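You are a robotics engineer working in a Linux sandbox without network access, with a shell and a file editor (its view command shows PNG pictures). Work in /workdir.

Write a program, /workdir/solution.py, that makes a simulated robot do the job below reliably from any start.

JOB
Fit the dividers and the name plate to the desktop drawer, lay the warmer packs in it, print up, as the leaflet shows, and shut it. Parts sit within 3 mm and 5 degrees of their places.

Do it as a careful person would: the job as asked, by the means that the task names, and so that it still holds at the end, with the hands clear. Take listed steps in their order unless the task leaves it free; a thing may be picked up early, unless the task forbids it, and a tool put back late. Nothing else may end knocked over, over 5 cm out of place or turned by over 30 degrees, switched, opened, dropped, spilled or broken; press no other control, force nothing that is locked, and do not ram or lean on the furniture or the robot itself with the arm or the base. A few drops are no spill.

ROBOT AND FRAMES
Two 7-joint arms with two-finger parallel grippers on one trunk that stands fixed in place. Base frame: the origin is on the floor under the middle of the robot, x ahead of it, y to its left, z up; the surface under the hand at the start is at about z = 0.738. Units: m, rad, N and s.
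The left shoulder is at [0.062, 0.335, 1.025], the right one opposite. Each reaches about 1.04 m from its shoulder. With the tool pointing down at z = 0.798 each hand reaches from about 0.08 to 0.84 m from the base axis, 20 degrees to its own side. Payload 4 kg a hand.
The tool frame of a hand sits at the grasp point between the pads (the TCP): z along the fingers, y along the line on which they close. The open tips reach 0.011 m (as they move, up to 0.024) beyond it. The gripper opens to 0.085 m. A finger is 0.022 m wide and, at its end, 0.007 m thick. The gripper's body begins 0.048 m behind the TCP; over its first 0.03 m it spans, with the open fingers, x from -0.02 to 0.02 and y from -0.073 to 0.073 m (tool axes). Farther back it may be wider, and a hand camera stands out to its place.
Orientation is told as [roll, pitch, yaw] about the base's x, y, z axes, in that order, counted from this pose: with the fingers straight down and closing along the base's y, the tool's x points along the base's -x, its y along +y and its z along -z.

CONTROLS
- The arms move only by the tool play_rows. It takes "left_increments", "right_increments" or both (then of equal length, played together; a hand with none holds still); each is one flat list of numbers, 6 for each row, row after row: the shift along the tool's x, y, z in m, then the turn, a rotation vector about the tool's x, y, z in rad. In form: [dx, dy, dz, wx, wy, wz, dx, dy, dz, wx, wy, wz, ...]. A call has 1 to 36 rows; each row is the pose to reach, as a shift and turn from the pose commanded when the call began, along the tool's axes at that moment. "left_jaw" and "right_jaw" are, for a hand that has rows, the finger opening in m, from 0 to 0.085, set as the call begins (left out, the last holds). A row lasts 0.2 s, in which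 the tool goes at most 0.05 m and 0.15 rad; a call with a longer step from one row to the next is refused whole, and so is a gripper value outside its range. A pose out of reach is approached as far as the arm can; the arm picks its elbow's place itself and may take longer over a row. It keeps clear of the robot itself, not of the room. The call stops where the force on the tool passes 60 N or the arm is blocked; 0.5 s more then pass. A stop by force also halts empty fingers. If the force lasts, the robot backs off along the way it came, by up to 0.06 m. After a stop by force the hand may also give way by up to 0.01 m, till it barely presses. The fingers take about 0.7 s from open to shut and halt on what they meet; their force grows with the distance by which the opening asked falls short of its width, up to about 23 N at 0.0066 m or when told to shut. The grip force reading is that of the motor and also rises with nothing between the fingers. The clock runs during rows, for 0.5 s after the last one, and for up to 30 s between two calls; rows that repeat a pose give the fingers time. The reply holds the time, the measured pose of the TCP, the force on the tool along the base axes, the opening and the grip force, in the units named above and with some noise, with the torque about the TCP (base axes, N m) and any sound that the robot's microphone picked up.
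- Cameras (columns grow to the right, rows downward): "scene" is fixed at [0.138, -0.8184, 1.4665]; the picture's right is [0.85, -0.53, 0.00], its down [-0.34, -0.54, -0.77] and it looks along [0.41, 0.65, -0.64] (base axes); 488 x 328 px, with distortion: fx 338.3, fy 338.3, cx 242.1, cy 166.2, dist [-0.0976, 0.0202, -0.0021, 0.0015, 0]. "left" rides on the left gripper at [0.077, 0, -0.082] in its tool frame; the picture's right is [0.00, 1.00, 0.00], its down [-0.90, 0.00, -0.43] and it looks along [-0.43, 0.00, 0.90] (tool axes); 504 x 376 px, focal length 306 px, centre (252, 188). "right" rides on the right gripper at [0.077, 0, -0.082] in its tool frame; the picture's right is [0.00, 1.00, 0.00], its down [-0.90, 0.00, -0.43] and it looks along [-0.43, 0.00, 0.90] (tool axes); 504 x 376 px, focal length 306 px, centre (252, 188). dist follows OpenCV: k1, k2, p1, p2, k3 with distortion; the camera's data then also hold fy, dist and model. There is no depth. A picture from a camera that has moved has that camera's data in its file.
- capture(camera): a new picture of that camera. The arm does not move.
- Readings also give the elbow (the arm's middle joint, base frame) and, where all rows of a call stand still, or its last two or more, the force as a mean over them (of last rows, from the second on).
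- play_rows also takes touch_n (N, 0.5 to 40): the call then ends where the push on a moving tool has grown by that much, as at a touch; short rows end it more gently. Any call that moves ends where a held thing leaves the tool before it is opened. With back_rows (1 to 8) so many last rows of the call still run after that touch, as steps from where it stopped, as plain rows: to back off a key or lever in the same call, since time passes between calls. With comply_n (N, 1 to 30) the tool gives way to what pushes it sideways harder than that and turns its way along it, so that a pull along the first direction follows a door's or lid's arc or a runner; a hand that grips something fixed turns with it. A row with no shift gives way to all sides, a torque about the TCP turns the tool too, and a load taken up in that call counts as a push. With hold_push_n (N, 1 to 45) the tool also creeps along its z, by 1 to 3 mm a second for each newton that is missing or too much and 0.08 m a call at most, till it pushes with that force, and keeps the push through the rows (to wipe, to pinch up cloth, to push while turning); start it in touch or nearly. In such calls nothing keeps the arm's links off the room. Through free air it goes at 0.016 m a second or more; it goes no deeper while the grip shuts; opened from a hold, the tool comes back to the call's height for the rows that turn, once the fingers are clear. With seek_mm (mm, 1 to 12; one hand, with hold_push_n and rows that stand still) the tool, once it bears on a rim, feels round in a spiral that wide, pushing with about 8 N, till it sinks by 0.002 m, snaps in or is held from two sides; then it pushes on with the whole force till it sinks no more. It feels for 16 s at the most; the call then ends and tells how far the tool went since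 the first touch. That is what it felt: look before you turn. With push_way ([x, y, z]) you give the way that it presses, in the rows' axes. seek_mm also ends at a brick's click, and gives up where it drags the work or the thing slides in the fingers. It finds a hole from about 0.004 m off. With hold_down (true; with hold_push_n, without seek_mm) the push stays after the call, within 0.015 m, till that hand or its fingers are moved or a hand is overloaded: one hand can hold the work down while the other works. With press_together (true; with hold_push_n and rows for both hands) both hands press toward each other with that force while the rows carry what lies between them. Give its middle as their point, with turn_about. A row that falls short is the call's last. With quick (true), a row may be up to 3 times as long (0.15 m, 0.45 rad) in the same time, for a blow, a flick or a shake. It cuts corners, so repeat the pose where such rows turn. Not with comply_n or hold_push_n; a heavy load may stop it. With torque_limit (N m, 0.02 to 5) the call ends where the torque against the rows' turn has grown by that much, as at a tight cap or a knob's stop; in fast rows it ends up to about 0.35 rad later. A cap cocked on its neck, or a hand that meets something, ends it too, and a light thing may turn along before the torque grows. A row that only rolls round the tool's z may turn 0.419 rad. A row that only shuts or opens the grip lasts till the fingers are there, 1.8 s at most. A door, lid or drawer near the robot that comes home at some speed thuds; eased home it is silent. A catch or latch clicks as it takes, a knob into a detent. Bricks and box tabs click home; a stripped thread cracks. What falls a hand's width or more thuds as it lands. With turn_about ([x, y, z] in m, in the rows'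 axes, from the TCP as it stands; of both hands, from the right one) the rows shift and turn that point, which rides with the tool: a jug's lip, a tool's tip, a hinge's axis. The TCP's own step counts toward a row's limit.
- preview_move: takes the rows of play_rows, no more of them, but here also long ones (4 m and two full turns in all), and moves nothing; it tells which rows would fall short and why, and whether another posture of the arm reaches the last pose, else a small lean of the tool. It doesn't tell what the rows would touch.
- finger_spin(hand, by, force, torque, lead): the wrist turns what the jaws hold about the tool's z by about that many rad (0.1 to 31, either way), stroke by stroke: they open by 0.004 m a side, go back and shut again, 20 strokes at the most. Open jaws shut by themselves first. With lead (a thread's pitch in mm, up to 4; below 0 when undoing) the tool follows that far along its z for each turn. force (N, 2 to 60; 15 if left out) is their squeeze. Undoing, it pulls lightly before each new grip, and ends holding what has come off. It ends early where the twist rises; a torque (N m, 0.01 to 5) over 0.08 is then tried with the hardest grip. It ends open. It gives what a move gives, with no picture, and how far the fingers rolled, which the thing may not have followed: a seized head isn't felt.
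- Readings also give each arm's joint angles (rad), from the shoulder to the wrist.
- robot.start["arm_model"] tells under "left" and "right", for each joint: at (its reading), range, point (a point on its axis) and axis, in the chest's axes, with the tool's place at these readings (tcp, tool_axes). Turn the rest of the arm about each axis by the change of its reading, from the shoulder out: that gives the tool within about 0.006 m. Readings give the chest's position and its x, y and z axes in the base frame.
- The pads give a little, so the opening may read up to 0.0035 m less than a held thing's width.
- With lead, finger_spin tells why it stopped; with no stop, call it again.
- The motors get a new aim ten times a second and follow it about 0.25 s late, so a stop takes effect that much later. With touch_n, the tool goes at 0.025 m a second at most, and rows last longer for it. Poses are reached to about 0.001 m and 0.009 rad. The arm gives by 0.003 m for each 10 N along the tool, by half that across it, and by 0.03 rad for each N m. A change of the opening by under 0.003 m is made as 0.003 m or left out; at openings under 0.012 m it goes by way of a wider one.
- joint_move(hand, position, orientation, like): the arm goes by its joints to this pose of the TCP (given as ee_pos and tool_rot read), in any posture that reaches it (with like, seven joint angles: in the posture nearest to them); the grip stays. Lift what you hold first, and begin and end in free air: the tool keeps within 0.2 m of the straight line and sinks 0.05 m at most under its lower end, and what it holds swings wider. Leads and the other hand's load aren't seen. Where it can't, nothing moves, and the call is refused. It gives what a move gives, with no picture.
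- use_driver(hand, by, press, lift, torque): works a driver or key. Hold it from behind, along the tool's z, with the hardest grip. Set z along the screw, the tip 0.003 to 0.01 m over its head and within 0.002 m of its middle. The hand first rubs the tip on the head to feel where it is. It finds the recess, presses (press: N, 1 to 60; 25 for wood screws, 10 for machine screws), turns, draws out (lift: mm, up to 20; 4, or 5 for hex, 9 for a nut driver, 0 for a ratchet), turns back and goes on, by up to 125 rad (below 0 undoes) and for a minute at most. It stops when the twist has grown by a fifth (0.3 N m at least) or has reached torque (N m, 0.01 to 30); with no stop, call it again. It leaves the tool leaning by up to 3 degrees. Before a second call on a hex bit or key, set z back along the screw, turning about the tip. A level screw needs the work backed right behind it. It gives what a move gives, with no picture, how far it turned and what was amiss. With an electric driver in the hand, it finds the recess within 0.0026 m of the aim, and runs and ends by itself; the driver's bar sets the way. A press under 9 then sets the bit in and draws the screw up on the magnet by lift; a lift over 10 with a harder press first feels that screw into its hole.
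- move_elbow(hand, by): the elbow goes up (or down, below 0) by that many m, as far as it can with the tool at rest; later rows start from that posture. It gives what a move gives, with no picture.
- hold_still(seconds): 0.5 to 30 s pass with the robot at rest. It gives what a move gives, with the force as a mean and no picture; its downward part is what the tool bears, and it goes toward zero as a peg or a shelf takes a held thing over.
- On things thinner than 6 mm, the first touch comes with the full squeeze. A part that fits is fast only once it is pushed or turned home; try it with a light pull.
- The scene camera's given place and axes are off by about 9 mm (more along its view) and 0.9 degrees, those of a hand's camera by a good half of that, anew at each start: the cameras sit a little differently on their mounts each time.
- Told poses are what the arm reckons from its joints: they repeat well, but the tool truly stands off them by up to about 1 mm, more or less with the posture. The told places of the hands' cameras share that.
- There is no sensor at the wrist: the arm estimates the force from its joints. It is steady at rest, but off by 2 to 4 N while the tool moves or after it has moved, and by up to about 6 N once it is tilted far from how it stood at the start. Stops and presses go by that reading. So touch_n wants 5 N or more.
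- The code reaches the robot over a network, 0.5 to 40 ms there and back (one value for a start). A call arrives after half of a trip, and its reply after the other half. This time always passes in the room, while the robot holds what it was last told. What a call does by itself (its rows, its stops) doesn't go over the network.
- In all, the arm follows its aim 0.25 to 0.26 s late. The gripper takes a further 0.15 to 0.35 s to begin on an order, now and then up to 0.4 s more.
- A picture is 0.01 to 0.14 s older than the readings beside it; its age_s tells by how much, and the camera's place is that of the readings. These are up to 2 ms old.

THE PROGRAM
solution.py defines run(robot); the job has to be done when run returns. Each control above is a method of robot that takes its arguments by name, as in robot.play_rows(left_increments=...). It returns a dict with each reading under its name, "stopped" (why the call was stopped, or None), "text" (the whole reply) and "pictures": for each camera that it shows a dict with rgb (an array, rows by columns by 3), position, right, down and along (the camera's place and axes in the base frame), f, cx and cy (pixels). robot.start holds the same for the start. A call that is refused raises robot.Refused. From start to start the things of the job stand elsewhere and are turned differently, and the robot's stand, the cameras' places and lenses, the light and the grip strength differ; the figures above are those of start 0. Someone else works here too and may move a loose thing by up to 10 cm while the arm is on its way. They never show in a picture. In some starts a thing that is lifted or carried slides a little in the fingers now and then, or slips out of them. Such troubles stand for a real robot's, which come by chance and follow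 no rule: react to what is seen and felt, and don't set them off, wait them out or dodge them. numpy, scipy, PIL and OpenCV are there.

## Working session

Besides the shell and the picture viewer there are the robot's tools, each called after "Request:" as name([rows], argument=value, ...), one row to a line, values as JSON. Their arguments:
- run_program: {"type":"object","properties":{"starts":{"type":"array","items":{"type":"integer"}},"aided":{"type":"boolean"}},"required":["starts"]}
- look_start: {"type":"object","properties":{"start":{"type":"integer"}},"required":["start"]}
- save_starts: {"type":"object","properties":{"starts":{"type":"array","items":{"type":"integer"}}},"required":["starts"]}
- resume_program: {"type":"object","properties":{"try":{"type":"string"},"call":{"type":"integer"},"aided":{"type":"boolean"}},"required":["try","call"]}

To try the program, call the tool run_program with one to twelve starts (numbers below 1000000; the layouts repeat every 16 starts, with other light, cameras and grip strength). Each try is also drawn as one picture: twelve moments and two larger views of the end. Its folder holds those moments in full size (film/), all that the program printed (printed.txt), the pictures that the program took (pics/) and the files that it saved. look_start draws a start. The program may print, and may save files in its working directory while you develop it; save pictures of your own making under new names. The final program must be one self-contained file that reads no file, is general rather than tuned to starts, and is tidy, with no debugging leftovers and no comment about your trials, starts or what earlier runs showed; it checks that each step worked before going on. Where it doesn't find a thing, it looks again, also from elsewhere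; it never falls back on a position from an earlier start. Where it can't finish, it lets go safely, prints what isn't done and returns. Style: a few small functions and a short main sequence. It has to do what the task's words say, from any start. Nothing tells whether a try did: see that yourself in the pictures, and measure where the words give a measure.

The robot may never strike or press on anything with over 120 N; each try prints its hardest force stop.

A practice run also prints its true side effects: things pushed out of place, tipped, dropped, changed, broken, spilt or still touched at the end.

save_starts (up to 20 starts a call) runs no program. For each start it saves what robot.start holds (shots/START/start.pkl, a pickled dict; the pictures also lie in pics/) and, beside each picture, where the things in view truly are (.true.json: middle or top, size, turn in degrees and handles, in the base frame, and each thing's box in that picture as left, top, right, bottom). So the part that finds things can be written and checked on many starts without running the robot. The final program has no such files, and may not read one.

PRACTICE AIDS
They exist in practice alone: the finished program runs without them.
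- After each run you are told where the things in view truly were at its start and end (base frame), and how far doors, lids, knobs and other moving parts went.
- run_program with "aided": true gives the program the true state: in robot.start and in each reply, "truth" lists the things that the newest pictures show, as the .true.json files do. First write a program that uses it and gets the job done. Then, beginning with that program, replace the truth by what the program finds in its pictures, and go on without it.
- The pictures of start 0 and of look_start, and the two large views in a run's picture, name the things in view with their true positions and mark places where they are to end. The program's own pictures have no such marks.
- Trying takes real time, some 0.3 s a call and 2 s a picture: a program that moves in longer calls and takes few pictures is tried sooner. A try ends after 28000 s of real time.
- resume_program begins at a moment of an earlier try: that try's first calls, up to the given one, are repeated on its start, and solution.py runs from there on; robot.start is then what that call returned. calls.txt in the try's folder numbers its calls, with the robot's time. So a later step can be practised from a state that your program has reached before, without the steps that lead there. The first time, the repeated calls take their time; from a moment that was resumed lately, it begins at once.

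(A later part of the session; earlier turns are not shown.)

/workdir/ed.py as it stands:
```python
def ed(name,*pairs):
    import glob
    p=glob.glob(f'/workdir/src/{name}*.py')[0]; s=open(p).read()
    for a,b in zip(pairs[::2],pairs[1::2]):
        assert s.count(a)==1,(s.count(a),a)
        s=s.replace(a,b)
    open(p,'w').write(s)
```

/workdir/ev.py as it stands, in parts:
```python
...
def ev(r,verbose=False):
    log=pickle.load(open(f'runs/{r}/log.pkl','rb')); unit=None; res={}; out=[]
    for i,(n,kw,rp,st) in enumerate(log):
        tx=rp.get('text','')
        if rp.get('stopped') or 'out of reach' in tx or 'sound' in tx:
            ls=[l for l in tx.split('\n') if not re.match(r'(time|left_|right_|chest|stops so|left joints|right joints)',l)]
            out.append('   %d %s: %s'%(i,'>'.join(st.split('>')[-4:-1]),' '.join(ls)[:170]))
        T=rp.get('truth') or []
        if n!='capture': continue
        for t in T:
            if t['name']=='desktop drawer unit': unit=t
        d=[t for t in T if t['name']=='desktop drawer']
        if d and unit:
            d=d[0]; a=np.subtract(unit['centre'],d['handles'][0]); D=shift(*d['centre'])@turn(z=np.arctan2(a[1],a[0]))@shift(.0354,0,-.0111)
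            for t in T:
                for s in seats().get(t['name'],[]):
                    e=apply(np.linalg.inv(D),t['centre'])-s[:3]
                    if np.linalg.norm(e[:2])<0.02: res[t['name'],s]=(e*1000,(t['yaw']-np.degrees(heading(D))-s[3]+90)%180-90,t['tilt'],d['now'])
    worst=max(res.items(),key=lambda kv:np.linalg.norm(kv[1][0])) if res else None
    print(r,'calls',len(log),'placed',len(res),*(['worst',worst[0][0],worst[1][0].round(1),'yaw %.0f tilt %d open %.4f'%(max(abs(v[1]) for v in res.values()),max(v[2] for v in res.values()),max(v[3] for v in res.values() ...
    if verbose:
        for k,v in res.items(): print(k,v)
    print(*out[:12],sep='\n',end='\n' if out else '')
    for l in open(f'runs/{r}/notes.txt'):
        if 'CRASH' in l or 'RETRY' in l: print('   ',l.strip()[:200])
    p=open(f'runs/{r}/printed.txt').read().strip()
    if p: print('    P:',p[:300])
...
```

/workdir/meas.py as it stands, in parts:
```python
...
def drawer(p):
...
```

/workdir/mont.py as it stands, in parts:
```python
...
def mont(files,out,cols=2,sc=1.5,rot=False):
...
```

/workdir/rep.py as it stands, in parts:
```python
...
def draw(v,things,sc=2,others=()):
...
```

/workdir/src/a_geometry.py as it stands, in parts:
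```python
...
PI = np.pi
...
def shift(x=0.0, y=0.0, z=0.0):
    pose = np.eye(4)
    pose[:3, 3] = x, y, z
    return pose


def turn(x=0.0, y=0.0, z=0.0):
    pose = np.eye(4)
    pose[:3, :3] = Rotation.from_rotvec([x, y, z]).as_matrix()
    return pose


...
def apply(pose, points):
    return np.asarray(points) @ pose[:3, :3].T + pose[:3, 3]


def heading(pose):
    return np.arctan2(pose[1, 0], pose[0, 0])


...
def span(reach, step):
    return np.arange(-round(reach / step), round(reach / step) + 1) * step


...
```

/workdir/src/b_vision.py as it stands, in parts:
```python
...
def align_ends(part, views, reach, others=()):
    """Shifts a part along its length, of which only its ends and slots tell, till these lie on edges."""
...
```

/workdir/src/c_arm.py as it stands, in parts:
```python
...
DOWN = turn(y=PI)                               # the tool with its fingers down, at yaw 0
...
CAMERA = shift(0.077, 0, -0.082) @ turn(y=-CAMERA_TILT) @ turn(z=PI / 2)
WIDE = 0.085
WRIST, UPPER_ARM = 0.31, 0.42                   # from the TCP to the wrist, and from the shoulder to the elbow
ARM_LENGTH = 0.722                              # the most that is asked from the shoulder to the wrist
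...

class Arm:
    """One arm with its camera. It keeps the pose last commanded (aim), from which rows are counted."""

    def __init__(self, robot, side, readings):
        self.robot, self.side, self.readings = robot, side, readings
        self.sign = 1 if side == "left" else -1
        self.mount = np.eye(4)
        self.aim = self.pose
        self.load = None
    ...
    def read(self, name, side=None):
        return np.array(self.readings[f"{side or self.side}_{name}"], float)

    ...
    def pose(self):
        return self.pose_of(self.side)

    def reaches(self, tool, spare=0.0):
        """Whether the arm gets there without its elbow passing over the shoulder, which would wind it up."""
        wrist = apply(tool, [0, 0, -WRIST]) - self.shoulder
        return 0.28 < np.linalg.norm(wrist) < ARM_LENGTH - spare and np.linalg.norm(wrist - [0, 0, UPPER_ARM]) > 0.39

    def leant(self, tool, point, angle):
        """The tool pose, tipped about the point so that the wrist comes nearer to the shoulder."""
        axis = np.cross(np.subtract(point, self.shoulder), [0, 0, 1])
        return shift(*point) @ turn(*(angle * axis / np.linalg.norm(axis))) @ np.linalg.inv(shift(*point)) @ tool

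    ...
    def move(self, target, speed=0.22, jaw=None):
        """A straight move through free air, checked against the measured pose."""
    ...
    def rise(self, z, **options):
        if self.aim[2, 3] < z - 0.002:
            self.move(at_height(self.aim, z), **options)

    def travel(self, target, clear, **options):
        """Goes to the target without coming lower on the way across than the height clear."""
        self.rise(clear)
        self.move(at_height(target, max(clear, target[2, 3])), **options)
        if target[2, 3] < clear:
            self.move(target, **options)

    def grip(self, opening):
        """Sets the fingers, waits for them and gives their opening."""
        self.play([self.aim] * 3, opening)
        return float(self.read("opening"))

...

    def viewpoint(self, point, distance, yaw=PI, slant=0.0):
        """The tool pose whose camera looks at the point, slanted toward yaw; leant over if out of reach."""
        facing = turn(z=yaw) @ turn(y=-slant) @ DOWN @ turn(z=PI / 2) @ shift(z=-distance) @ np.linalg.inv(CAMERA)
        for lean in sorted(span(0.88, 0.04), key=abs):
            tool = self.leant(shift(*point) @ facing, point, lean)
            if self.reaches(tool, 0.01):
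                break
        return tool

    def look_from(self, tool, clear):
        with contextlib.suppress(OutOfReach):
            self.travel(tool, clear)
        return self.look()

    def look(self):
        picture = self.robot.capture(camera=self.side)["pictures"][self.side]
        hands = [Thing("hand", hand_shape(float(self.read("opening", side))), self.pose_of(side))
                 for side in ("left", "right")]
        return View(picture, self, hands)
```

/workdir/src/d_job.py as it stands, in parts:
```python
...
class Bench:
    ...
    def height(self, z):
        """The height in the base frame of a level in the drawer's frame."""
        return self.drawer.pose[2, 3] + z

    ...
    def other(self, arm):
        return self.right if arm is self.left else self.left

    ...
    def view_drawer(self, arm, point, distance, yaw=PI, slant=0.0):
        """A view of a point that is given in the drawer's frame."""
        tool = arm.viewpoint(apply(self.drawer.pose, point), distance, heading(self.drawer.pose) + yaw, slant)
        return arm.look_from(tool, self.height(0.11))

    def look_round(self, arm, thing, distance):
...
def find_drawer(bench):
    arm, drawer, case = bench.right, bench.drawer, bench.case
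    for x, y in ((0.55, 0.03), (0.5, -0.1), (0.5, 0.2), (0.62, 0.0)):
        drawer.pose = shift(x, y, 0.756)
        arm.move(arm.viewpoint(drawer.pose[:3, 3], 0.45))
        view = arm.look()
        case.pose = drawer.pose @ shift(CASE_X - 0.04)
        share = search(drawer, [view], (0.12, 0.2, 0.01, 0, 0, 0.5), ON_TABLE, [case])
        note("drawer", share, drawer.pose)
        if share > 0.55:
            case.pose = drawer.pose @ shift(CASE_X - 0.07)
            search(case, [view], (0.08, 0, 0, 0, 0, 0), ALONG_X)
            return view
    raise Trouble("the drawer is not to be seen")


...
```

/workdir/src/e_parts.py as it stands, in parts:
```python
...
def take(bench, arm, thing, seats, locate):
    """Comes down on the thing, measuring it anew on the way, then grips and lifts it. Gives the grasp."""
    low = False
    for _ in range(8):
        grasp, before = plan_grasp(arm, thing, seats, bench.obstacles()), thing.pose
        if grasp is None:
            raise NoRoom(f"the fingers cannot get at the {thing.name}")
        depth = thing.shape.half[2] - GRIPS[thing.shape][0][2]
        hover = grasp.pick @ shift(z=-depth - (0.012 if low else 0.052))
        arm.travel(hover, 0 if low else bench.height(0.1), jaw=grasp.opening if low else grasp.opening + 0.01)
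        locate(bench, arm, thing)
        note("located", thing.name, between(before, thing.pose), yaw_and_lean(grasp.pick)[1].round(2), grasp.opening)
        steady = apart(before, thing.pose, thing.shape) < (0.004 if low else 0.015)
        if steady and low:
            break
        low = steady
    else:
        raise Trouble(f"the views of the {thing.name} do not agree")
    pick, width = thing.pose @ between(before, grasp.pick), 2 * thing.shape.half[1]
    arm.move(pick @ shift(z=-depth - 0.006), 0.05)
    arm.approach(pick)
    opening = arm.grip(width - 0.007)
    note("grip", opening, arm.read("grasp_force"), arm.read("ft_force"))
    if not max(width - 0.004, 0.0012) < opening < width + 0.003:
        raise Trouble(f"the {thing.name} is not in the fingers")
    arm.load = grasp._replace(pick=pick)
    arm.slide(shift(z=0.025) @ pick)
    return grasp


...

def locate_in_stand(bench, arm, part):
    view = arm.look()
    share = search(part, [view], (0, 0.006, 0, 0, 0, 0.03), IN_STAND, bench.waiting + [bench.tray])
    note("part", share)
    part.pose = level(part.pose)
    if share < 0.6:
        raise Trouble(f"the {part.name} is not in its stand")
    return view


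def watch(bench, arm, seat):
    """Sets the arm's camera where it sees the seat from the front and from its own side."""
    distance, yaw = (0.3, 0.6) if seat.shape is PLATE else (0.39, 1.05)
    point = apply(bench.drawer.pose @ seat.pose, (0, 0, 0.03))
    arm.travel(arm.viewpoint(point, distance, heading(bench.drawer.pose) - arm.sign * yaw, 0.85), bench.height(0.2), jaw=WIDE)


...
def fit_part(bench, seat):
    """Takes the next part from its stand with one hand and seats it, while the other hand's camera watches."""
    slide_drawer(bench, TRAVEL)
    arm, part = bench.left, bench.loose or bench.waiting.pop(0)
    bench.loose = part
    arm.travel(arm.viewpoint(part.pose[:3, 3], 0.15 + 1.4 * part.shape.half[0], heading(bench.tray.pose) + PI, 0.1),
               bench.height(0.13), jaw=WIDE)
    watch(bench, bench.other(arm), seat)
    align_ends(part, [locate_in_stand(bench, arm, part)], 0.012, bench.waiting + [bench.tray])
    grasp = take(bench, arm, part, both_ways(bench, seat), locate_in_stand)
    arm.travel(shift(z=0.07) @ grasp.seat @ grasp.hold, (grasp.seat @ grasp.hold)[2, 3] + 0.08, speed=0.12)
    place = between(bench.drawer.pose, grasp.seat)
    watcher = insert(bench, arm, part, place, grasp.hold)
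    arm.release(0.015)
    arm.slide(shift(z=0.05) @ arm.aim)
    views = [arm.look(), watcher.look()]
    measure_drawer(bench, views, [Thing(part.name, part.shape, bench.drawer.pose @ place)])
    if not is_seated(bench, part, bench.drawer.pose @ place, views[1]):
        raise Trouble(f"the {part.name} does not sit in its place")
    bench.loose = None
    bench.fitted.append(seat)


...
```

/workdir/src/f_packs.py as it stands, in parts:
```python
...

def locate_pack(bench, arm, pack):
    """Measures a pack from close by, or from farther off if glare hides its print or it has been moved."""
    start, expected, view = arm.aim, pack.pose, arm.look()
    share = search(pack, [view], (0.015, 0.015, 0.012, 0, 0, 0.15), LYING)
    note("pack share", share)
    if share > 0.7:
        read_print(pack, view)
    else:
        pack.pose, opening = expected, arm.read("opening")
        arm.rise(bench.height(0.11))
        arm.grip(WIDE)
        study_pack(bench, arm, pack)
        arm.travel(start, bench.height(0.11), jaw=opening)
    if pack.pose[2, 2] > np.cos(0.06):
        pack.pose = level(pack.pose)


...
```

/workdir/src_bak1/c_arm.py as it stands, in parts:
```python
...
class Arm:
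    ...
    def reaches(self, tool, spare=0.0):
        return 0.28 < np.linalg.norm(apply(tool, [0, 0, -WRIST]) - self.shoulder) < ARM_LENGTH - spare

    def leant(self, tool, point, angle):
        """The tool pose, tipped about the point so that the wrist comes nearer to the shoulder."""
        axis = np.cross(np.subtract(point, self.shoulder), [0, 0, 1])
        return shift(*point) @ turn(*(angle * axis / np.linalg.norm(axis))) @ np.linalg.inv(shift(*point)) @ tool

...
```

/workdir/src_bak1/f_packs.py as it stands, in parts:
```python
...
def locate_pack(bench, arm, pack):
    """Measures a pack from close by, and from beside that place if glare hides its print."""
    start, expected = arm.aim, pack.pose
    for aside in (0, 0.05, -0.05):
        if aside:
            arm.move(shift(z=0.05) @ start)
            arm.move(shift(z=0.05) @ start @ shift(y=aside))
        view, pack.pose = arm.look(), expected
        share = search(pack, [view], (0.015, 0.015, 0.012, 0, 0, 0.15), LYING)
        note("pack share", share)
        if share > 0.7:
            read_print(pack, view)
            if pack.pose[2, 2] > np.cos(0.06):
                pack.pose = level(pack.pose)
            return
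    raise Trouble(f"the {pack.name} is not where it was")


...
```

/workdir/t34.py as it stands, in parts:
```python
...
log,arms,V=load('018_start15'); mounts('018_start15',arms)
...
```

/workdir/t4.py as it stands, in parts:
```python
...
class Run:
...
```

Request:
run_program(starts=[32,33,34,35,36,37,38,39], aided=true)

```text
start 32: the program ran to its end; ended at 740 s after 433 calls; force stops 0; side effects: none; picture: runs/021_start32/film.png
truly, at the start (base frame, m): long divider middle [0.632, 0.156, 0.759], turned -13.0 degrees; short divider middle [0.562, 0.209, 0.759], turned -13.0 degrees; short divider middle [0.57, 0.243, 0.759], turned -13.0 degrees; short divider middle [0.578, 0.277, 0.759], turned -13.0 degrees; name plate middle [0.721, 0.228, 0.761], turned -103.0 degrees; foot warmer pack middle [0.4, -0.358, 0.753], turned -101.0 degrees; foot warmer pack middle [0.469, -0.465, 0.753], turned -102.0 degrees; foot warmer pack middle [0.559, -0.486, 0.753], turned 79.0 degrees; foot warmer pack middle [0.669, -0.422, 0.753], turned -100.0 degrees; hand warmer pack middle [0.38, -0.443, 0.753], turned -108.0 degrees; hand warmer pack middle [0.49, -0.379, 0.753], turned 74.0 degrees; hand warmer pack middle [0.579, -0.401, 0.753], turned -107.0 degrees; hand warmer pack middle [0.648, -0.508, 0.753], turned -106.0 degrees; warmer tray middle [0.524, -0.433, 0.742], turned -104.0 degrees; desktop drawer middle [0.518, -0.104, 0.765], slid to 0.1892 (shut 0.0, open 0.2); divider tray middle [0.646, 0.215, 0.746], turned -103.0 degrees
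truly, at the end (base frame, m): long divider middle [0.543, -0.108, 0.77], turned -101.0 degrees; short divider middle [0.56, -0.02, 0.77], turned -11.0 degrees; short divider middle [0.543, -0.108, 0.77], turned -11.0 degrees; short divider middle [0.525, -0.196, 0.77], turned -11.0 degrees; name plate middle [0.719, 0.228, 0.762], turned -103.0 degrees; foot warmer pack middle [0.565, -0.25, 0.764], turned -101.0 degrees; foot warmer pack middle [0.583, -0.162, 0.764], turned -101.0 degrees; foot warmer pack middle [0.6, -0.073, 0.764], turned 79.0 degrees; foot warmer pack middle [0.618, 0.016, 0.764], turned -101.0 degrees; hand warmer pack middle [0.469, -0.231, 0.764], turned -101.0 degrees; hand warmer pack middle [0.487, -0.142, 0.764], turned 78.0 degrees; hand warmer pack middle [0.505, -0.054, 0.764], turned -101.0 degrees; hand warmer pack middle [0.523, 0.035, 0.764], turned -102.0 degrees; divider tray middle [0.645, 0.215, 0.746], turned -103.0 degrees; warmer tray middle [0.524, -0.433, 0.742], turned -104.0 degrees; desktop drawer middle [0.508, -0.101, 0.765], slid to 0.1994 (shut 0.0, open 0.2)
truly, parts that move: desktop drawer slides from 0 (shut) to 200 (open) mm: 189.2 at the start, 189.2 to 200 on the way, 199.4 at the end
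Stopped: the left hand does not get to [ 0.405 -0.202  0.897]. Not done: fit the name plate, shut the drawer.

start 33: the program ran to its end; ended at 708 s after 420 calls; force stops 0; side effects: none; picture: runs/021_start33/film.png
truly, at the start (base frame, m): long divider middle [0.7, 0.279, 0.767], turned -6.0 degrees; short divider middle [0.624, 0.322, 0.767], turned -6.0 degrees; short divider middle [0.627, 0.356, 0.767], turned -6.0 degrees; short divider middle [0.631, 0.391, 0.767], turned -6.0 degrees; name plate middle [0.779, 0.362, 0.769], turned -96.0 degrees; foot warmer pack middle [0.442, -0.261, 0.761], turned -96.0 degrees; foot warmer pack middle [0.52, -0.362, 0.761], turned -97.0 degrees; foot warmer pack middle [0.611, -0.375, 0.761], turned 84.0 degrees; foot warmer pack middle [0.715, -0.302, 0.761], turned -95.0 degrees; hand warmer pack middle [0.429, -0.348, 0.761], turned -103.0 degrees; hand warmer pack middle [0.533, -0.275, 0.761], turned 79.0 degrees; hand warmer pack middle [0.624, -0.288, 0.761], turned -102.0 degrees; hand warmer pack middle [0.702, -0.389, 0.761], turned -101.0 degrees; desktop drawer middle [0.543, 0.008, 0.773], slid to 0.1915 (shut 0.0, open 0.2); divider tray middle [0.706, 0.339, 0.754], turned -96.0 degrees; warmer tray middle [0.572, -0.325, 0.75], turned -99.0 degrees
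truly, at the end (base frame, m): long divider middle [0.57, 0.004, 0.778], turned -99.0 degrees; short divider middle [0.583, 0.093, 0.778], turned -9.0 degrees; short divider middle [0.569, 0.004, 0.778], turned -9.0 degrees; short divider middle [0.557, -0.085, 0.778], turned -9.0 degrees; name plate middle [0.779, 0.36, 0.769], turned -95.0 degrees; foot warmer pack middle [0.598, -0.136, 0.772], turned -98.0 degrees; foot warmer pack middle [0.611, -0.047, 0.772], turned -99.0 degrees; foot warmer pack middle [0.625, 0.042, 0.772], turned 82.0 degrees; foot warmer pack middle [0.637, 0.132, 0.772], turned -98.0 degrees; hand warmer pack middle [0.502, -0.122, 0.772], turned -98.0 degrees; hand warmer pack middle [0.516, -0.034, 0.772], turned 82.0 degrees; hand warmer pack middle [0.528, 0.055, 0.772], turned -98.0 degrees; hand warmer pack middle [0.542, 0.146, 0.772], turned -99.0 degrees; divider tray middle [0.707, 0.339, 0.754], turned -96.0 degrees; warmer tray middle [0.572, -0.325, 0.75], turned -99.0 degrees
truly, parts that move: desktop drawer slides from 0 (shut) to 200 (open) mm: 191.5 at the start, 191.5 to 200 on the way, 200 at the end
Stopped: the name plate is not in the fingers. Not done: fit the name plate, shut the drawer.

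start 34: the program ran to its end; ended at 726 s after 442 calls; force stops 0; side effects: none; picture: runs/021_start34/film.png
truly, at the start (base frame, m): long divider middle [0.598, 0.297, 0.762], turned 17.0 degrees; short divider middle [0.511, 0.307, 0.762], turned 17.0 degrees; short divider middle [0.501, 0.341, 0.762], turned 17.0 degrees; short divider middle [0.49, 0.374, 0.762], turned 17.0 degrees; name plate middle [0.638, 0.404, 0.764], turned -73.0 degrees; foot warmer pack middle [0.49, -0.309, 0.756], turned -82.0 degrees; foot warmer pack middle [0.588, -0.39, 0.756], turned -83.0 degrees; foot warmer pack middle [0.68, -0.383, 0.756], turned 98.0 degrees; foot warmer pack middle [0.765, -0.288, 0.756], turned -81.0 degrees; hand warmer pack middle [0.497, -0.397, 0.756], turned -89.0 degrees; hand warmer pack middle [0.581, -0.302, 0.756], turned 93.0 degrees; hand warmer pack middle [0.673, -0.295, 0.756], turned -88.0 degrees; hand warmer pack middle [0.772, -0.375, 0.756], turned -87.0 degrees; desktop drawer middle [0.509, -0.01, 0.767], slid to 0.2 (shut 0.0, open 0.2); warmer tray middle [0.631, -0.342, 0.745], turned -85.0 degrees; divider tray middle [0.58, 0.355, 0.749], turned -73.0 degrees
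truly, at the end (base frame, m): long divider middle [0.544, -0.006, 0.773], turned -84.0 degrees; short divider middle [0.535, 0.083, 0.773], turned 6.0 degrees; short divider middle [0.544, -0.007, 0.773], turned 6.0 degrees; short divider middle [0.554, -0.096, 0.773], turned 6.0 degrees; name plate middle [0.664, 0.411, 0.747], turned -74.0 degrees; foot warmer pack middle [0.609, -0.136, 0.767], turned -84.0 degrees; foot warmer pack middle [0.598, -0.046, 0.767], turned -84.0 degrees; foot warmer pack middle [0.588, 0.044, 0.767], turned 96.0 degrees; foot warmer pack middle [0.578, 0.134, 0.767], turned -84.0 degrees; hand warmer pack middle [0.512, -0.145, 0.767], turned -84.0 degrees; hand warmer pack middle [0.502, -0.056, 0.767], turned 96.0 degrees; hand warmer pack middle [0.492, 0.033, 0.767], turned -84.0 degrees; hand warmer pack middle [0.482, 0.124, 0.767], turned -84.0 degrees; divider tray middle [0.58, 0.355, 0.749], turned -73.0 degrees; warmer tray middle [0.631, -0.342, 0.745], turned -85.0 degrees
truly, parts that move: desktop drawer slides from 0 (shut) to 200 (open) mm: 200 at the start, 199.9 to 200 on the way, 199.9 at the end
Stopped: the left hand does not get to [ 0.442 -0.138  0.9  ]. Not done: fit the name plate, shut the drawer.

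start 35: the program ran to its end; ended at 697 s after 423 calls; force stops 0; side effects: none; picture: runs/021_start35/film.png
truly, at the start (base frame, m): long divider middle [0.566, 0.344, 0.772], turned -5.0 degrees; short divider middle [0.49, 0.386, 0.772], turned -5.0 degrees; short divider middle [0.493, 0.421, 0.772], turned -5.0 degrees; short divider middle [0.497, 0.456, 0.772], turned -5.0 degrees; name plate middle [0.645, 0.427, 0.774], turned -95.0 degrees; foot warmer pack middle [0.447, -0.261, 0.766], turned -82.0 degrees; foot warmer pack middle [0.546, -0.341, 0.766], turned -83.0 degrees; foot warmer pack middle [0.638, -0.334, 0.766], turned 98.0 degrees; foot warmer pack middle [0.722, -0.238, 0.766], turned -81.0 degrees; hand warmer pack middle [0.443, -0.336, 0.766], turned -83.0 degrees; hand warmer pack middle [0.539, -0.254, 0.766], turned 93.0 degrees; hand warmer pack middle [0.63, -0.246, 0.766], turned -88.0 degrees; hand warmer pack middle [0.729, -0.326, 0.766], turned -87.0 degrees; desktop drawer middle [0.483, 0.041, 0.777], slid to 0.1954 (shut 0.0, open 0.2); warmer tray middle [0.588, -0.294, 0.755], turned -85.0 degrees; desktop drawer unit middle [0.719, 0.056, 0.786], turned -86.0 degrees
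truly, at the end (base frame, m): long divider middle [0.518, 0.044, 0.783], turned -86.0 degrees; short divider middle [0.513, 0.133, 0.783], turned 4.0 degrees; short divider middle [0.518, 0.044, 0.783], turned 4.0 degrees; short divider middle [0.524, -0.046, 0.783], turned 4.0 degrees; name plate middle [0.644, 0.428, 0.774], turned -95.0 degrees; foot warmer pack middle [0.575, -0.088, 0.777], turned -87.0 degrees; foot warmer pack middle [0.57, 0.002, 0.777], turned -86.0 degrees; foot warmer pack middle [0.564, 0.092, 0.777], turned 93.0 degrees; foot warmer pack middle [0.559, 0.183, 0.777], turned -86.0 degrees; hand warmer pack middle [0.473, -0.004, 0.777], turned 94.0 degrees; hand warmer pack middle [0.468, 0.086, 0.777], turned -86.0 degrees; hand warmer pack middle [0.462, 0.176, 0.777], turned -87.0 degrees; divider tray middle [0.572, 0.404, 0.759], turned -95.0 degrees; warmer tray middle [0.588, -0.294, 0.755], turned -85.0 degrees
truly, parts that move: desktop drawer slides from 0 (shut) to 200 (open) mm: 195.4 at the start, 195.4 to 196.3 on the way, 195.9 at the end
Stopped: the left hand does not get to [ 0.409 -0.082  0.91 ]. Not done: fit the name plate, shut the drawer.

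start 36: the program ran to its end; ended at 719 s after 438 calls; force stops 0; side effects: none; picture: runs/021_start36/film.png
truly, at the start (base frame, m): long divider middle [0.541, 0.336, 0.752], turned 17.0 degrees; short divider middle [0.454, 0.347, 0.752], turned 17.0 degrees; short divider middle [0.444, 0.38, 0.752], turned 17.0 degrees; short divider middle [0.434, 0.414, 0.752], turned 17.0 degrees; name plate middle [0.583, 0.442, 0.754], turned -73.0 degrees; foot warmer pack middle [0.508, -0.24, 0.746], turned -71.0 degrees; foot warmer pack middle [0.62, -0.299, 0.746], turned -72.0 degrees; foot warmer pack middle [0.709, -0.274, 0.746], turned 109.0 degrees; foot warmer pack middle [0.773, -0.165, 0.746], turned -70.0 degrees; hand warmer pack middle [0.532, -0.324, 0.746], turned -78.0 degrees; hand warmer pack middle [0.596, -0.215, 0.746], turned 104.0 degrees; hand warmer pack middle [0.685, -0.19, 0.746], turned -77.0 degrees; hand warmer pack middle [0.797, -0.249, 0.746], turned -76.0 degrees; desktop drawer middle [0.495, 0.06, 0.758], slid to 0.1902 (shut 0.0, open 0.2); divider tray middle [0.524, 0.393, 0.739], turned -73.0 degrees; desktop drawer unit middle [0.719, 0.117, 0.766], turned -76.0 degrees
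truly, at the end (base frame, m): long divider middle [0.516, 0.067, 0.763], turned -76.0 degrees; short divider middle [0.494, 0.154, 0.763], turned 14.0 degrees; short divider middle [0.537, -0.021, 0.763], turned 14.0 degrees; name plate middle [0.609, 0.45, 0.738], turned -77.0 degrees; foot warmer pack middle [0.595, -0.053, 0.757], turned -76.0 degrees; foot warmer pack middle [0.574, 0.035, 0.757], turned -76.0 degrees; foot warmer pack middle [0.552, 0.122, 0.757], turned 104.0 degrees; foot warmer pack middle [0.53, 0.21, 0.757], turned -76.0 degrees; hand warmer pack middle [0.501, -0.077, 0.757], turned -76.0 degrees; hand warmer pack middle [0.459, 0.099, 0.757], turned -76.0 degrees; divider tray middle [0.524, 0.393, 0.739], turned -73.0 degrees; warmer tray middle [0.653, -0.245, 0.735], turned -74.0 degrees; desktop drawer unit middle [0.715, 0.116, 0.766], turned -76.0 degrees
truly, parts that move: desktop drawer slides from 0 (shut) to 200 (open) mm: 190.2 at the start, 190.2 to 200 on the way, 199.9 at the end
Stopped: the left hand does not get to [ 0.43  -0.078  0.891]. Not done: fit the name plate, shut the drawer.

start 37: the program ran to its end; ended at 726 s after 435 calls; force stops 0; side effects: none; picture: runs/021_start37/film.png
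truly, at the start (base frame, m): long divider middle [0.538, 0.266, 0.766], turned -3.0 degrees; short divider middle [0.461, 0.306, 0.766], turned -3.0 degrees; short divider middle [0.463, 0.341, 0.766], turned -3.0 degrees; short divider middle [0.465, 0.376, 0.766], turned -3.0 degrees; name plate middle [0.614, 0.352, 0.768], turned -93.0 degrees; foot warmer pack middle [0.453, -0.324, 0.76], turned -84.0 degrees; foot warmer pack middle [0.55, -0.407, 0.76], turned -85.0 degrees; foot warmer pack middle [0.642, -0.401, 0.76], turned 96.0 degrees; foot warmer pack middle [0.729, -0.308, 0.76], turned -83.0 degrees; hand warmer pack middle [0.458, -0.412, 0.76], turned -91.0 degrees; hand warmer pack middle [0.545, -0.319, 0.76], turned 91.0 degrees; hand warmer pack middle [0.637, -0.313, 0.76], turned -90.0 degrees; hand warmer pack middle [0.734, -0.396, 0.76], turned -89.0 degrees; warmer tray middle [0.593, -0.36, 0.749], turned -87.0 degrees; desktop drawer middle [0.496, -0.041, 0.772], slid to 0.1925 (shut 0.0, open 0.2); divider tray middle [0.542, 0.326, 0.753], turned -93.0 degrees
truly, at the end (base frame, m): long divider middle [0.524, -0.039, 0.777], turned -87.0 degrees; short divider middle [0.519, 0.051, 0.777], turned 3.0 degrees; short divider middle [0.525, -0.039, 0.777], turned 3.0 degrees; short divider middle [0.53, -0.129, 0.777], turned 3.0 degrees; name plate middle [0.613, 0.351, 0.769], turned -93.0 degrees; foot warmer pack middle [0.581, -0.171, 0.771], turned -87.0 degrees; foot warmer pack middle [0.576, -0.081, 0.771], turned -87.0 degrees; foot warmer pack middle [0.571, 0.009, 0.771], turned 94.0 degrees; foot warmer pack middle [0.567, 0.1, 0.771], turned -87.0 degrees; hand warmer pack middle [0.485, -0.176, 0.771], turned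 -87.0 degrees; hand warmer pack middle [0.481, -0.086, 0.771], turned 93.0 degrees; hand warmer pack middle [0.474, 0.004, 0.771], turned -87.0 degrees; hand warmer pack middle [0.47, 0.094, 0.771], turned -87.0 degrees; divider tray middle [0.542, 0.326, 0.753], turned -93.0 degrees; warmer tray middle [0.593, -0.36, 0.749], turned -87.0 degrees
truly, parts that move: desktop drawer slides from 0 (shut) to 200 (open) mm: 192.5 at the start, 192.5 to 200 on the way, 199.6 at the end
Stopped: the left hand does not get to [ 0.415 -0.164  0.905]. Not done: fit the name plate, shut the drawer.

start 38: the program ran to its end; ended at 696 s after 414 calls; force stops 0; side effects: none; picture: runs/021_start38/film.png
truly, at the start (base frame, m): long divider middle [0.61, 0.303, 0.763], turned -6.0 degrees; short divider middle [0.534, 0.346, 0.763], turned -6.0 degrees; short divider middle [0.538, 0.381, 0.763], turned -6.0 degrees; short divider middle [0.542, 0.416, 0.763], turned -6.0 degrees; name plate middle [0.689, 0.385, 0.765], turned -96.0 degrees; foot warmer pack middle [0.432, -0.318, 0.757], turned -85.0 degrees; foot warmer pack middle [0.527, -0.402, 0.757], turned -86.0 degrees; foot warmer pack middle [0.619, -0.399, 0.757], turned 95.0 degrees; foot warmer pack middle [0.708, -0.308, 0.757], turned -84.0 degrees; hand warmer pack middle [0.435, -0.406, 0.757], turned -92.0 degrees; hand warmer pack middle [0.524, -0.314, 0.757], turned 90.0 degrees; hand warmer pack middle [0.616, -0.311, 0.757], turned -91.0 degrees; hand warmer pack middle [0.711, -0.396, 0.757], turned -90.0 degrees; desktop drawer middle [0.489, -0.002, 0.768], slid to 0.2 (shut 0.0, open 0.2); desktop drawer unit middle [0.73, -0.005, 0.777], turned -91.0 degrees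; divider tray middle [0.616, 0.363, 0.75], turned -96.0 degrees
truly, at the end (base frame, m): long divider middle [0.525, -0.003, 0.774], turned -91.0 degrees; short divider middle [0.525, 0.088, 0.774], turned -1.0 degrees; short divider middle [0.525, -0.003, 0.774], turned -1.0 degrees; short divider middle [0.524, -0.093, 0.774], turned -1.0 degrees; name plate middle [0.69, 0.385, 0.765], turned -96.0 degrees; foot warmer pack middle [0.572, -0.139, 0.768], turned -91.0 degrees; foot warmer pack middle [0.572, -0.048, 0.768], turned -90.0 degrees; foot warmer pack middle [0.574, 0.042, 0.768], turned 89.0 degrees; foot warmer pack middle [0.576, 0.133, 0.768], turned -91.0 degrees; hand warmer pack middle [0.475, -0.137, 0.768], turned -91.0 degrees; hand warmer pack middle [0.476, -0.047, 0.768], turned 89.0 degrees; hand warmer pack middle [0.478, 0.043, 0.768], turned -91.0 degrees; hand warmer pack middle [0.48, 0.134, 0.768], turned -91.0 degrees; divider tray middle [0.616, 0.363, 0.75], turned -96.0 degrees; warmer tray middle [0.571, -0.357, 0.746], turned -88.0 degrees
truly, parts that move: desktop drawer slides from 0 (shut) to 200 (open) mm: 200 at the start, 199.9 to 200 on the way, 199.9 at the end
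Stopped: the left hand does not get to [ 0.407 -0.121  0.901]. Not done: fit the name plate, shut the drawer.

start 39: the program ran to its end; ended at 180 s after 101 calls; force stops 0; side effects: none; picture: runs/021_start39/film.png
truly, at the start (base frame, m): long divider middle [0.586, 0.401, 0.768], turned 11.0 degrees; short divider middle [0.501, 0.42, 0.768], turned 11.0 degrees; short divider middle [0.495, 0.455, 0.768], turned 11.0 degrees; short divider middle [0.489, 0.489, 0.768], turned 11.0 degrees; name plate middle [0.639, 0.502, 0.77], turned -79.0 degrees; foot warmer pack middle [0.504, -0.173, 0.762], turned -82.0 degrees; foot warmer pack middle [0.604, -0.251, 0.762], turned -83.0 degrees; foot warmer pack middle [0.696, -0.243, 0.762], turned 98.0 degrees; foot warmer pack middle [0.779, -0.146, 0.762], turned -81.0 degrees; hand warmer pack middle [0.513, -0.26, 0.762], turned -89.0 degrees; hand warmer pack middle [0.596, -0.164, 0.762], turned 93.0 degrees; hand warmer pack middle [0.687, -0.155, 0.762], turned -88.0 degrees; hand warmer pack middle [0.787, -0.234, 0.762], turned -87.0 degrees; desktop drawer middle [0.537, 0.115, 0.773], slid to 0.1935 (shut 0.0, open 0.2); divider tray middle [0.575, 0.459, 0.755], turned -79.0 degrees; desktop drawer unit middle [0.771, 0.139, 0.782], turned -84.0 degrees
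truly, at the end (base frame, m): long divider middle [0.566, 0.118, 0.779], turned -84.0 degrees; short divider middle [0.501, 0.424, 0.768], turned 10.0 degrees; short divider middle [0.494, 0.459, 0.768], turned 10.0 degrees; short divider middle [0.488, 0.493, 0.768], turned 10.0 degrees; name plate middle [0.639, 0.504, 0.77], turned -80.0 degrees; foot warmer pack middle [0.504, -0.173, 0.762], turned -82.0 degrees; foot warmer pack middle [0.604, -0.251, 0.762], turned -83.0 degrees; foot warmer pack middle [0.696, -0.243, 0.762], turned 98.0 degrees; foot warmer pack middle [0.779, -0.146, 0.762], turned -81.0 degrees; hand warmer pack middle [0.513, -0.26, 0.762], turned -89.0 degrees; hand warmer pack middle [0.596, -0.164, 0.762], turned 93.0 degrees; hand warmer pack middle [0.687, -0.155, 0.762], turned -88.0 degrees; hand warmer pack middle [0.787, -0.234, 0.762], turned -87.0 degrees; divider tray middle [0.575, 0.462, 0.755], turned -80.0 degrees; warmer tray middle [0.646, -0.203, 0.751], turned -85.0 degrees; desktop drawer middle [0.531, 0.115, 0.773], slid to 0.2 (shut 0.0, open 0.2)
truly, parts that move: desktop drawer slides from 0 (shut) to 200 (open) mm: 193.5 at the start, 193.5 to 200 on the way, 200 at the end
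Stopped: the short divider is not in its stand. Not done: fit the short divider, fit the short divider, fit the short divider, measure the cells, lay a foot warmer pack, lay a foot warmer pack, lay a foot warmer pack, lay a foot warmer pack, lay a hand warmer pack, lay a hand warmer pack, lay a hand warmer pack, lay a hand warmer pack, press the dividers home, fit the name plate, shut the drawer.
```

```bash
cd /workdir && python ev.py | cut -c1-150
```

```text
021_start32 calls 434 placed 12 worst foot warmer pack [1.8 0.9 0.1] yaw 1 tilt 0 open 0.1994
   388 fit_part>travel>move: left hand out of reach, approached as far as the arm can: row 21 (row 21: the arm would meet the other arm; short by 0.01
   389 fit_part>travel>move: left hand out of reach, approached as far as the arm can: row 1 (row 1: the arm would meet the other arm; short by 0.007 
   390 fit_part>travel>move: left hand out of reach, approached as far as the arm can: row 1 (row 1: the arm would meet the other arm; short by 0.007 
   391 fit_part>travel>move: left hand out of reach, approached as far as the arm can: row 1 (row 1: the arm would meet the other arm; short by 0.007 
   415 fit_part>travel>move: left hand out of reach, approached as far as the arm can: row 21 (row 21: the arm would meet the other arm; short by 0.01
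   416 fit_part>travel>move: left hand out of reach, approached as far as the arm can: row 1 (row 1: the arm would meet the other arm; short by 0.007 
   417 fit_part>travel>move: left hand out of reach, approached as far as the arm can: row 1 (row 1: the arm would meet the other arm; short by 0.007 
   418 fit_part>travel>move: left hand out of reach, approached as far as the arm can: row 1 (row 1: the arm would meet the other arm; short by 0.007 
    392 RETRY fit_part the left hand does not get to [ 0.405 -0.202  0.897]
    419 RETRY fit_part the left hand does not get to [ 0.405 -0.202  0.897]
    P: Stopped: the left hand does not get to [ 0.405 -0.202  0.897]. Not done: fit the name plate, shut the drawer.
021_start33 calls 421 placed 12 worst foot warmer pack [-1.1  1.2  0.1] yaw 1 tilt 0 open 0.2000
   387 fit_part>travel>move: left hand out of reach, approached as far as the arm can: row 24 (row 24: the arm would meet the other arm; short by 0.02
   388 fit_part>travel>move: left hand out of reach, approached as far as the arm can: row 1 (row 1: the arm would meet the other arm; short by 0.007 
   389 fit_part>travel>move: left hand out of reach, approached as far as the arm can: row 1 (row 1: the arm would meet the other arm; short by 0.007 
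   390 fit_part>travel>move: left hand out of reach, approached as far as the arm can: row 1 (row 1: the arm would meet the other arm; short by 0.007 
   394 let_go>let_go>slide: stopped in row 9 (left hand): the force on the tool changed by as much as was asked; the commanded pose now lies on the ro
    391 RETRY fit_part the left hand does not get to [ 0.437 -0.097  0.906]
    410 RETRY fit_part the name plate is not in the fingers
    P: Stopped: the name plate is not in the fingers. Not done: fit the name plate, shut the drawer.
021_start34 calls 443 placed 12 worst foot warmer pack [ 1.8 -0.6  1.1] yaw 0 tilt 0 open 0.1999
   202 travel>rise>move: stopped in row 4 (right hand): the held thing left the tool; the commanded pose is now the measured one
   368 press_dividers>press_home>slide: stopped in row 14 (left hand): the force on the tool changed by as much as was asked; the commanded pose now l
   373 press_dividers>press_home>slide: stopped in row 14 (left hand): the force on the tool changed by as much as was asked; the commanded pose now l
   395 fit_part>travel>move: left hand out of reach, approached as far as the arm can: row 26 (row 26: the arm would meet the other arm; short by 0.01
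   396 fit_part>travel>move: left hand out of reach, approached as far as the arm can: row 1 (row 1: the arm would meet the other arm; short by 0.006 
   397 fit_part>travel>move: left hand out of reach, approached as far as the arm can: row 1 (row 1: the arm would meet the other arm; short by 0.006 
   398 fit_part>travel>move: left hand out of reach, approached as far as the arm can: row 1 (row 1: the arm would meet the other arm; short by 0.006 
   423 fit_part>travel>move: left hand out of reach, approached as far as the arm can: row 26 (row 26: the arm would meet the other arm; short by 0.01
   424 fit_part>travel>move: left hand out of reach, approached as far as the arm can: row 1 (row 1: the arm would meet the other arm; short by 0.006 
   425 fit_part>travel>move: left hand out of reach, approached as far as the arm can: row 1 (row 1: the arm would meet the other arm; short by 0.006 
   426 fit_part>travel>move: left hand out of reach, approached as far as the arm can: row 1 (row 1: the arm would meet the other arm; short by 0.006 
   430 let_go>let_go>slide: stopped in row 10 (left hand): the force on the tool changed by as much as was asked; the commanded pose now lies on the r
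    203 RETRY lay_pack it slipped out of the fingers
    399 RETRY fit_part the left hand does not get to [ 0.442 -0.138  0.9  ]
    427 RETRY fit_part the left hand does not get to [ 0.442 -0.138  0.9  ]
    P: Stopped: the left hand does not get to [ 0.442 -0.138  0.9  ]. Not done: fit the name plate, shut the drawer.
021_start35 calls 424 placed 12 worst foot warmer pack [0.4 1.7 1.1] yaw 1 tilt 0 open 0.1959
   72 <genexpr>>slide: stopped in row 7 (left hand): the force on the tool changed by as much as was asked; the commanded pose now lies on the row's l
   378 fit_part>travel>move: left hand out of reach, approached as far as the arm can: row 24 (row 24: the arm would meet the other arm; short by 0.02
   379 fit_part>travel>move: left hand out of reach, approached as far as the arm can: row 1 (row 1: the arm would meet the other arm; short by 0.007 
   380 fit_part>travel>move: left hand out of reach, approached as far as the arm can: row 1 (row 1: the arm would meet the other arm; short by 0.007 
   381 fit_part>travel>move: left hand out of reach, approached as far as the arm can: row 1 (row 1: the arm would meet the other arm; short by 0.007 
   404 fit_part>travel>move: left hand out of reach, approached as far as the arm can: row 24 (row 24: the arm would meet the other arm; short by 0.02
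   405 fit_part>travel>move: left hand out of reach, approached as far as the arm can: row 1 (row 1: the arm would meet the other arm; short by 0.006 
   406 fit_part>travel>move: left hand out of reach, approached as far as the arm can: row 1 (row 1: the arm would meet the other arm; short by 0.007 
   407 fit_part>travel>move: left hand out of reach, approached as far as the arm can: row 1 (row 1: the arm would meet the other arm; short by 0.007 
    74 RETRY insert
    382 RETRY fit_part the left hand does not get to [ 0.409 -0.082  0.91 ]
    408 RETRY fit_part the left hand does not get to [ 0.409 -0.082  0.91 ]
    P: Stopped: the left hand does not get to [ 0.409 -0.082  0.91 ]. Not done: fit the name plate, shut the drawer.
021_start36 calls 439 placed 12 worst hand warmer pack [1.6 0.1 0.1] yaw 0 tilt 0 open 0.1999
   392 fit_part>travel>move: left hand out of reach, approached as far as the arm can: row 24 (row 24: the arm would meet the other arm; short by 0.00
   393 fit_part>travel>move: left hand out of reach, approached as far as the arm can: row 1 (row 1: the arm would meet the other arm; short by 0.003 
   394 fit_part>travel>move: left hand out of reach, approached as far as the arm can: row 1 (row 1: the arm would meet the other arm; short by 0.003 
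   395 fit_part>travel>move: left hand out of reach, approached as far as the arm can: row 1 (row 1: the arm would meet the other arm; short by 0.003 
   419 fit_part>travel>move: left hand out of reach, approached as far as the arm can: row 24 (row 24: the arm would meet the other arm; short by 0.00
   420 fit_part>travel>move: left hand out of reach, approached as far as the arm can: row 2 (row 2: the arm would meet the other arm; short by 0.009 
   421 fit_part>travel>move: left hand out of reach, approached as far as the arm can: row 1 (row 1: the arm would meet the other arm; short by 0.003 
   422 fit_part>travel>move: left hand out of reach, approached as far as the arm can: row 1 (row 1: the arm would meet the other arm; short by 0.003 
   427 let_go>let_go>slide: stopped in row 9 (left hand): the force on the tool changed by as much as was asked; the commanded pose now lies on the ro
    396 RETRY fit_part the left hand does not get to [ 0.43  -0.078  0.891]
    423 RETRY fit_part the left hand does not get to [ 0.43  -0.078  0.891]
    P: Stopped: the left hand does not get to [ 0.43  -0.078  0.891]. Not done: fit the name plate, shut the drawer.
021_start37 calls 436 placed 12 worst hand warmer pack [2.6 0.5 0.1] yaw 1 tilt 0 open 0.1996
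   390 fit_part>travel>move: left hand out of reach, approached as far as the arm can: row 24 (row 24: the arm would meet the other arm; short by 0.01
   391 fit_part>travel>move: left hand out of reach, approached as far as the arm can: row 1 (row 1: the arm would meet the other arm; short by 0.007 
   392 fit_part>travel>move: left hand out of reach, approached as far as the arm can: row 1 (row 1: the arm would meet the other arm; short by 0.007 
   393 fit_part>travel>move: left hand out of reach, approached as far as the arm can: row 1 (row 1: the arm would meet the other arm; short by 0.007 
   416 fit_part>travel>move: left hand out of reach, approached as far as the arm can: row 24 (row 24: the arm would meet the other arm; short by 0.01
   417 fit_part>travel>move: left hand out of reach, approached as far as the arm can: row 1 (row 1: the arm would meet the other arm; short by 0.006 
   418 fit_part>travel>move: left hand out of reach, approached as far as the arm can: row 1 (row 1: the arm would meet the other arm; short by 0.007 
   419 fit_part>travel>move: left hand out of reach, approached as far as the arm can: row 1 (row 1: the arm would meet the other arm; short by 0.007 
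    394 RETRY fit_part the left hand does not get to [ 0.415 -0.164  0.905]
    420 RETRY fit_part the left hand does not get to [ 0.415 -0.164  0.905]
    P: Stopped: the left hand does not get to [ 0.415 -0.164  0.905]. Not done: fit the name plate, shut the drawer.
021_start38 calls 415 placed 12 worst hand warmer pack [2.5 0.4 1.1] yaw 1 tilt 0 open 0.1999
   368 fit_part>travel>move: left hand out of reach, approached as far as the arm can: row 24 (row 24: the arm would meet the other arm; short by 0.00
   369 fit_part>travel>move: left hand out of reach, approached as far as the arm can: row 1 (row 1: the arm would meet the other arm; short by 0.006 
   370 fit_part>travel>move: left hand out of reach, approached as far as the arm can: row 1 (row 1: the arm would meet the other arm; short by 0.006 
   371 fit_part>travel>move: left hand out of reach, approached as far as the arm can: row 1 (row 1: the arm would meet the other arm; short by 0.006 
   395 fit_part>travel>move: left hand out of reach, approached as far as the arm can: row 24 (row 24: the arm would meet the other arm; short by 0.00
   396 fit_part>travel>move: left hand out of reach, approached as far as the arm can: row 1 (row 1: the arm would meet the other arm; short by 0.006 
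   397 fit_part>travel>move: left hand out of reach, approached as far as the arm can: row 1 (row 1: the arm would meet the other arm; short by 0.006 
   398 fit_part>travel>move: left hand out of reach, approached as far as the arm can: row 1 (row 1: the arm would meet the other arm; short by 0.006 
    372 RETRY fit_part the left hand does not get to [ 0.407 -0.121  0.901]
    399 RETRY fit_part the left hand does not get to [ 0.407 -0.121  0.901]
    P: Stopped: the left hand does not get to [ 0.407 -0.121  0.901]. Not done: fit the name plate, shut the drawer.
021_start39 calls 102 placed 1 worst long divider [-0.3 -0.5  1.1] yaw 0 tilt 0 open 0.2000
   85 travel>rise>move: stopped in row 5 (left hand): the held thing left the tool; the commanded pose is now the measured one
    86 RETRY fit_part it slipped out of the fingers
    94 RETRY fit_part the short divider is not in its stand
    P: Stopped: the short divider is not in its stand. Not done: fit the short divider, fit the short divider, fit the short divider, measure the cell
```

```bash
cd /workdir && python - <<'E'
from ed import ed
ed('c_','''        """Whether the arm gets there without its elbow passing over the shoulder, which would wind it up."""
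        wrist = apply(tool, [0, 0, -WRIST]) - self.shoulder
        return 0.28 < np.linalg.norm(wrist) < ARM_LENGTH - spare and np.linalg.norm(wrist - [0, 0, UPPER_ARM]) > 0.39
''','''        return 0.28 < np.linalg.norm(apply(tool, [0, 0, -WRIST]) - self.shoulder) < ARM_LENGTH - spare

    def at_ease(self, tool):
        """Whether the arm gets there without its elbow passing over the shoulder, which would wind it up."""
        return self.reaches(tool, 0.01) and np.linalg.norm(apply(tool, [0, 0, -WRIST]) - self.shoulder - [0, 0, UPPER_ARM]) > 0.39
''')
p='src/c_arm.py'; s=open(p).read()
a=s.index('    def viewpoint('); b=s.index('    def look(self)')
s=s[:a]+'''    def look_at(self, point, distance, yaw, slant, clear):
        """A view of the point, from as near to the given viewpoint as the arm gets."""
        tools = [self.leant(viewpoint(point, distance, yaw, slant), point, lean) for lean in sorted(span(0.88, 0.04), key=abs)]
        with contextlib.suppress(OutOfReach):
            self.travel(next(filter(self.at_ease, tools), tools[0]), clear)
        return self.look()

'''+s[b:]
s=s.replace('''class Arm:''','''def viewpoint(point, distance, yaw, slant):
    """The tool pose whose camera looks down at the point, slanted toward yaw."""
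    return shift(*point) @ turn(z=yaw) @ turn(y=-slant) @ DOWN @ turn(z=PI / 2) @ shift(z=-distance) @ np.linalg.inv(CAMERA)


class Arm:''')
open(p,'w').write(s)
ed('d_','''        tool = arm.viewpoint(apply(self.drawer.pose, point), distance, heading(self.drawer.pose) + yaw, slant)
        return arm.look_from(tool, self.height(0.11))
''','''        return arm.look_at(apply(self.drawer.pose, point), distance, heading(self.drawer.pose) + yaw, slant, self.height(0.11))
''','''        arm.move(arm.viewpoint(drawer.pose[:3, 3], 0.45))
        view = arm.look()
''','''        view = arm.look_at(drawer.pose[:3, 3], 0.45, PI, 0, 0)
''')
ed('e_','arm.travel(arm.viewpoint(point, distance, heading','arm.travel(viewpoint(point, distance, heading',
'''    arm.travel(arm.viewpoint(part.pose[:3, 3], 0.15 + 1.4 * part.shape.half[0], heading(bench.tray.pose) + PI, 0.1),
               bench.height(0.13), jaw=WIDE)
    watch(bench, bench.other(arm), seat)
    align_ends(part, [locate_in_stand(bench, arm, part)], 0.012, bench.waiting + [bench.tray])
''','''    arm.rise(bench.height(0.13))
    arm.grip(WIDE)
    view = arm.look_at(part.pose[:3, 3], 0.15 + 1.4 * part.shape.half[0], heading(bench.tray.pose) + PI, 0.1, bench.height(0.13))
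    watch(bench, bench.other(arm), seat)
    locate_in_stand(bench, arm, part, view)
    align_ends(part, [view], 0.012, bench.waiting + [bench.tray])
''','''def locate_in_stand(bench, arm, part):
    view = arm.look()
''','''def locate_in_stand(bench, arm, part, view):
''','''is not in its stand")
    return view
''','''is not in its stand")
''','locate(bench, arm, thing)','locate(bench, arm, thing, arm.look())')
ed('f_','def locate_pack(bench, arm, pack):','def locate_pack(bench, arm, pack, view):','start, expected, view = arm.aim, pack.pose, arm.look()','start, expected = arm.aim, pack.pose')
s=open('ev.py').read()
s=s.replace("out.append('   %d %s: %s'%(i,'>'.join(st.split('>')[-4:-1]),' '.join(ls)[:170]))","""m=' '.join(ls); m='touch' if 'as much as was asked' in m else 'slip'+' thud'*('thud' in m) if 'left the tool' in m else re.sub(r'hand out of reach, approached as far as the arm can: row \\d+|; short by.*|row \\d+','',m)[:100]
            m='%s: %s'%('>'.join(st.split('>')[-4:-1]),m)
            if not(out and out[-1].endswith(m)) and not('press_home' in m and 'touch' in m): out.append('   %d %s'%(i,m))""").replace("p[:300]","p[:100]")
open('ev.py','w').write(s)
E
cat > t42.py <<'E'
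from t4 import *
ims=[]
for r in ('021_start39','021_start34','021_start36'):
    R=Run(r); V=list(R.V.values())[-3:]
    ims+=[draw(v,[],1) for v in V]
mont(ims,'my/c1.png',3,1)
E
python t42.py; tail -12 runs/021_start39/notes.txt | cut -c1-150; grep -h "LAID" runs/021*/notes.txt | awk '{print $7,$8,$12}' | tr -d '[]' | python -c "
import sys,numpy as np
a=np.loadtxt(sys.stdin); print(a.mean(0),a.std(0),abs(a).max(0))"; grep -h SEATED runs/021*/notes.txt | sort -k5 -n | head -3; grep -B1 -A6 "RETRY insert" runs/021_start35/notes.txt | cut -c1-150;  grep "opening" runs/021_start35/notes.txt | head -3
```

```text
72 measure drawer left (0.828 0.776) [-0.1 -0.1 0.2 0.0 0.0 0.0] [-0.1 -0.1 0.2 0.0 0.0 -0.0]
72 SEATED long divider 0.9517 [0.2 0.3 0.2 1.6 -3.4 0.6]
76 part 0.9694
79 part 0.9505
79 located short divider [-0.0 0.3 0.2 0.0 0.0 1.5] (-0 0 0) 0.018
81 part 0.9275
81 located short divider [0.0 -0.2 0.2 0.0 0.0 -0.5] (-0 0 0) 0.018
84 grip 0.0038 (26.6) (1.2 0.4 0.2)
86 RETRY fit_part it slipped out of the fingers
92 part 0.7574
94 part 0.454
94 RETRY fit_part the short divider is not in its stand
[  0.54107143   0.1375     110.84107143] [7.09319791e-01 6.19781788e-01 1.56411518e+03] [2.1000e+00 1.6000e+00 3.1407e+03]
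150 SEATED short divider 0.8772 [-0.2 0.1 0.5 -6.7 -0.7 0.0]
53 SEATED long divider 0.8929 [0.1 0.1 0.4 8.2 -0.7 0.3]
81 SEATED short divider 0.9372 [-0.1 0.0 0.9 10.7 2.2 -0.1]
74 entered 0.9617 [-0.1 0.0 -4.1 0.0 -293.1 0.0] [0.7 -0.3 11.4 1.4 -6.6 -3.3] (-1.1 1.2 2.2)
74 RETRY insert
77 measure drawer left (0.856 0.498) [2.1 0.0 -0.1 0.0 0.0 -2.8] [-3.6 0.0 -0.1 0.0 0.0 -1.6]
78 side 0.7949 [0.7 0.1 0.9 -1.4 -0.9 3.0]
78 in hand 0.9679 [3.0 -0.0 -0.9 2.2 -0.1 -0.5]
81 entered 0.9719 [0.0 0.1 -0.0 0.0 2.5 -0.0] [-0.2 -0.0 -0.1 -1.3 7.2 5.1] (-0.9 0.4 0.7)
82 down [-1.1 -0.0 0.4 -1.3 0.2 5.0] (-1.6 1.3 4.8)
86 measure drawer left (0.904 0.852) [-0.8 0.1 -0.2 0.0 0.0 -0.2] [-0.8 0.2 -0.2 0.0 0.0 -0.3]
146 opening 0.2
171 opening 0.2
197 opening 0.2
```

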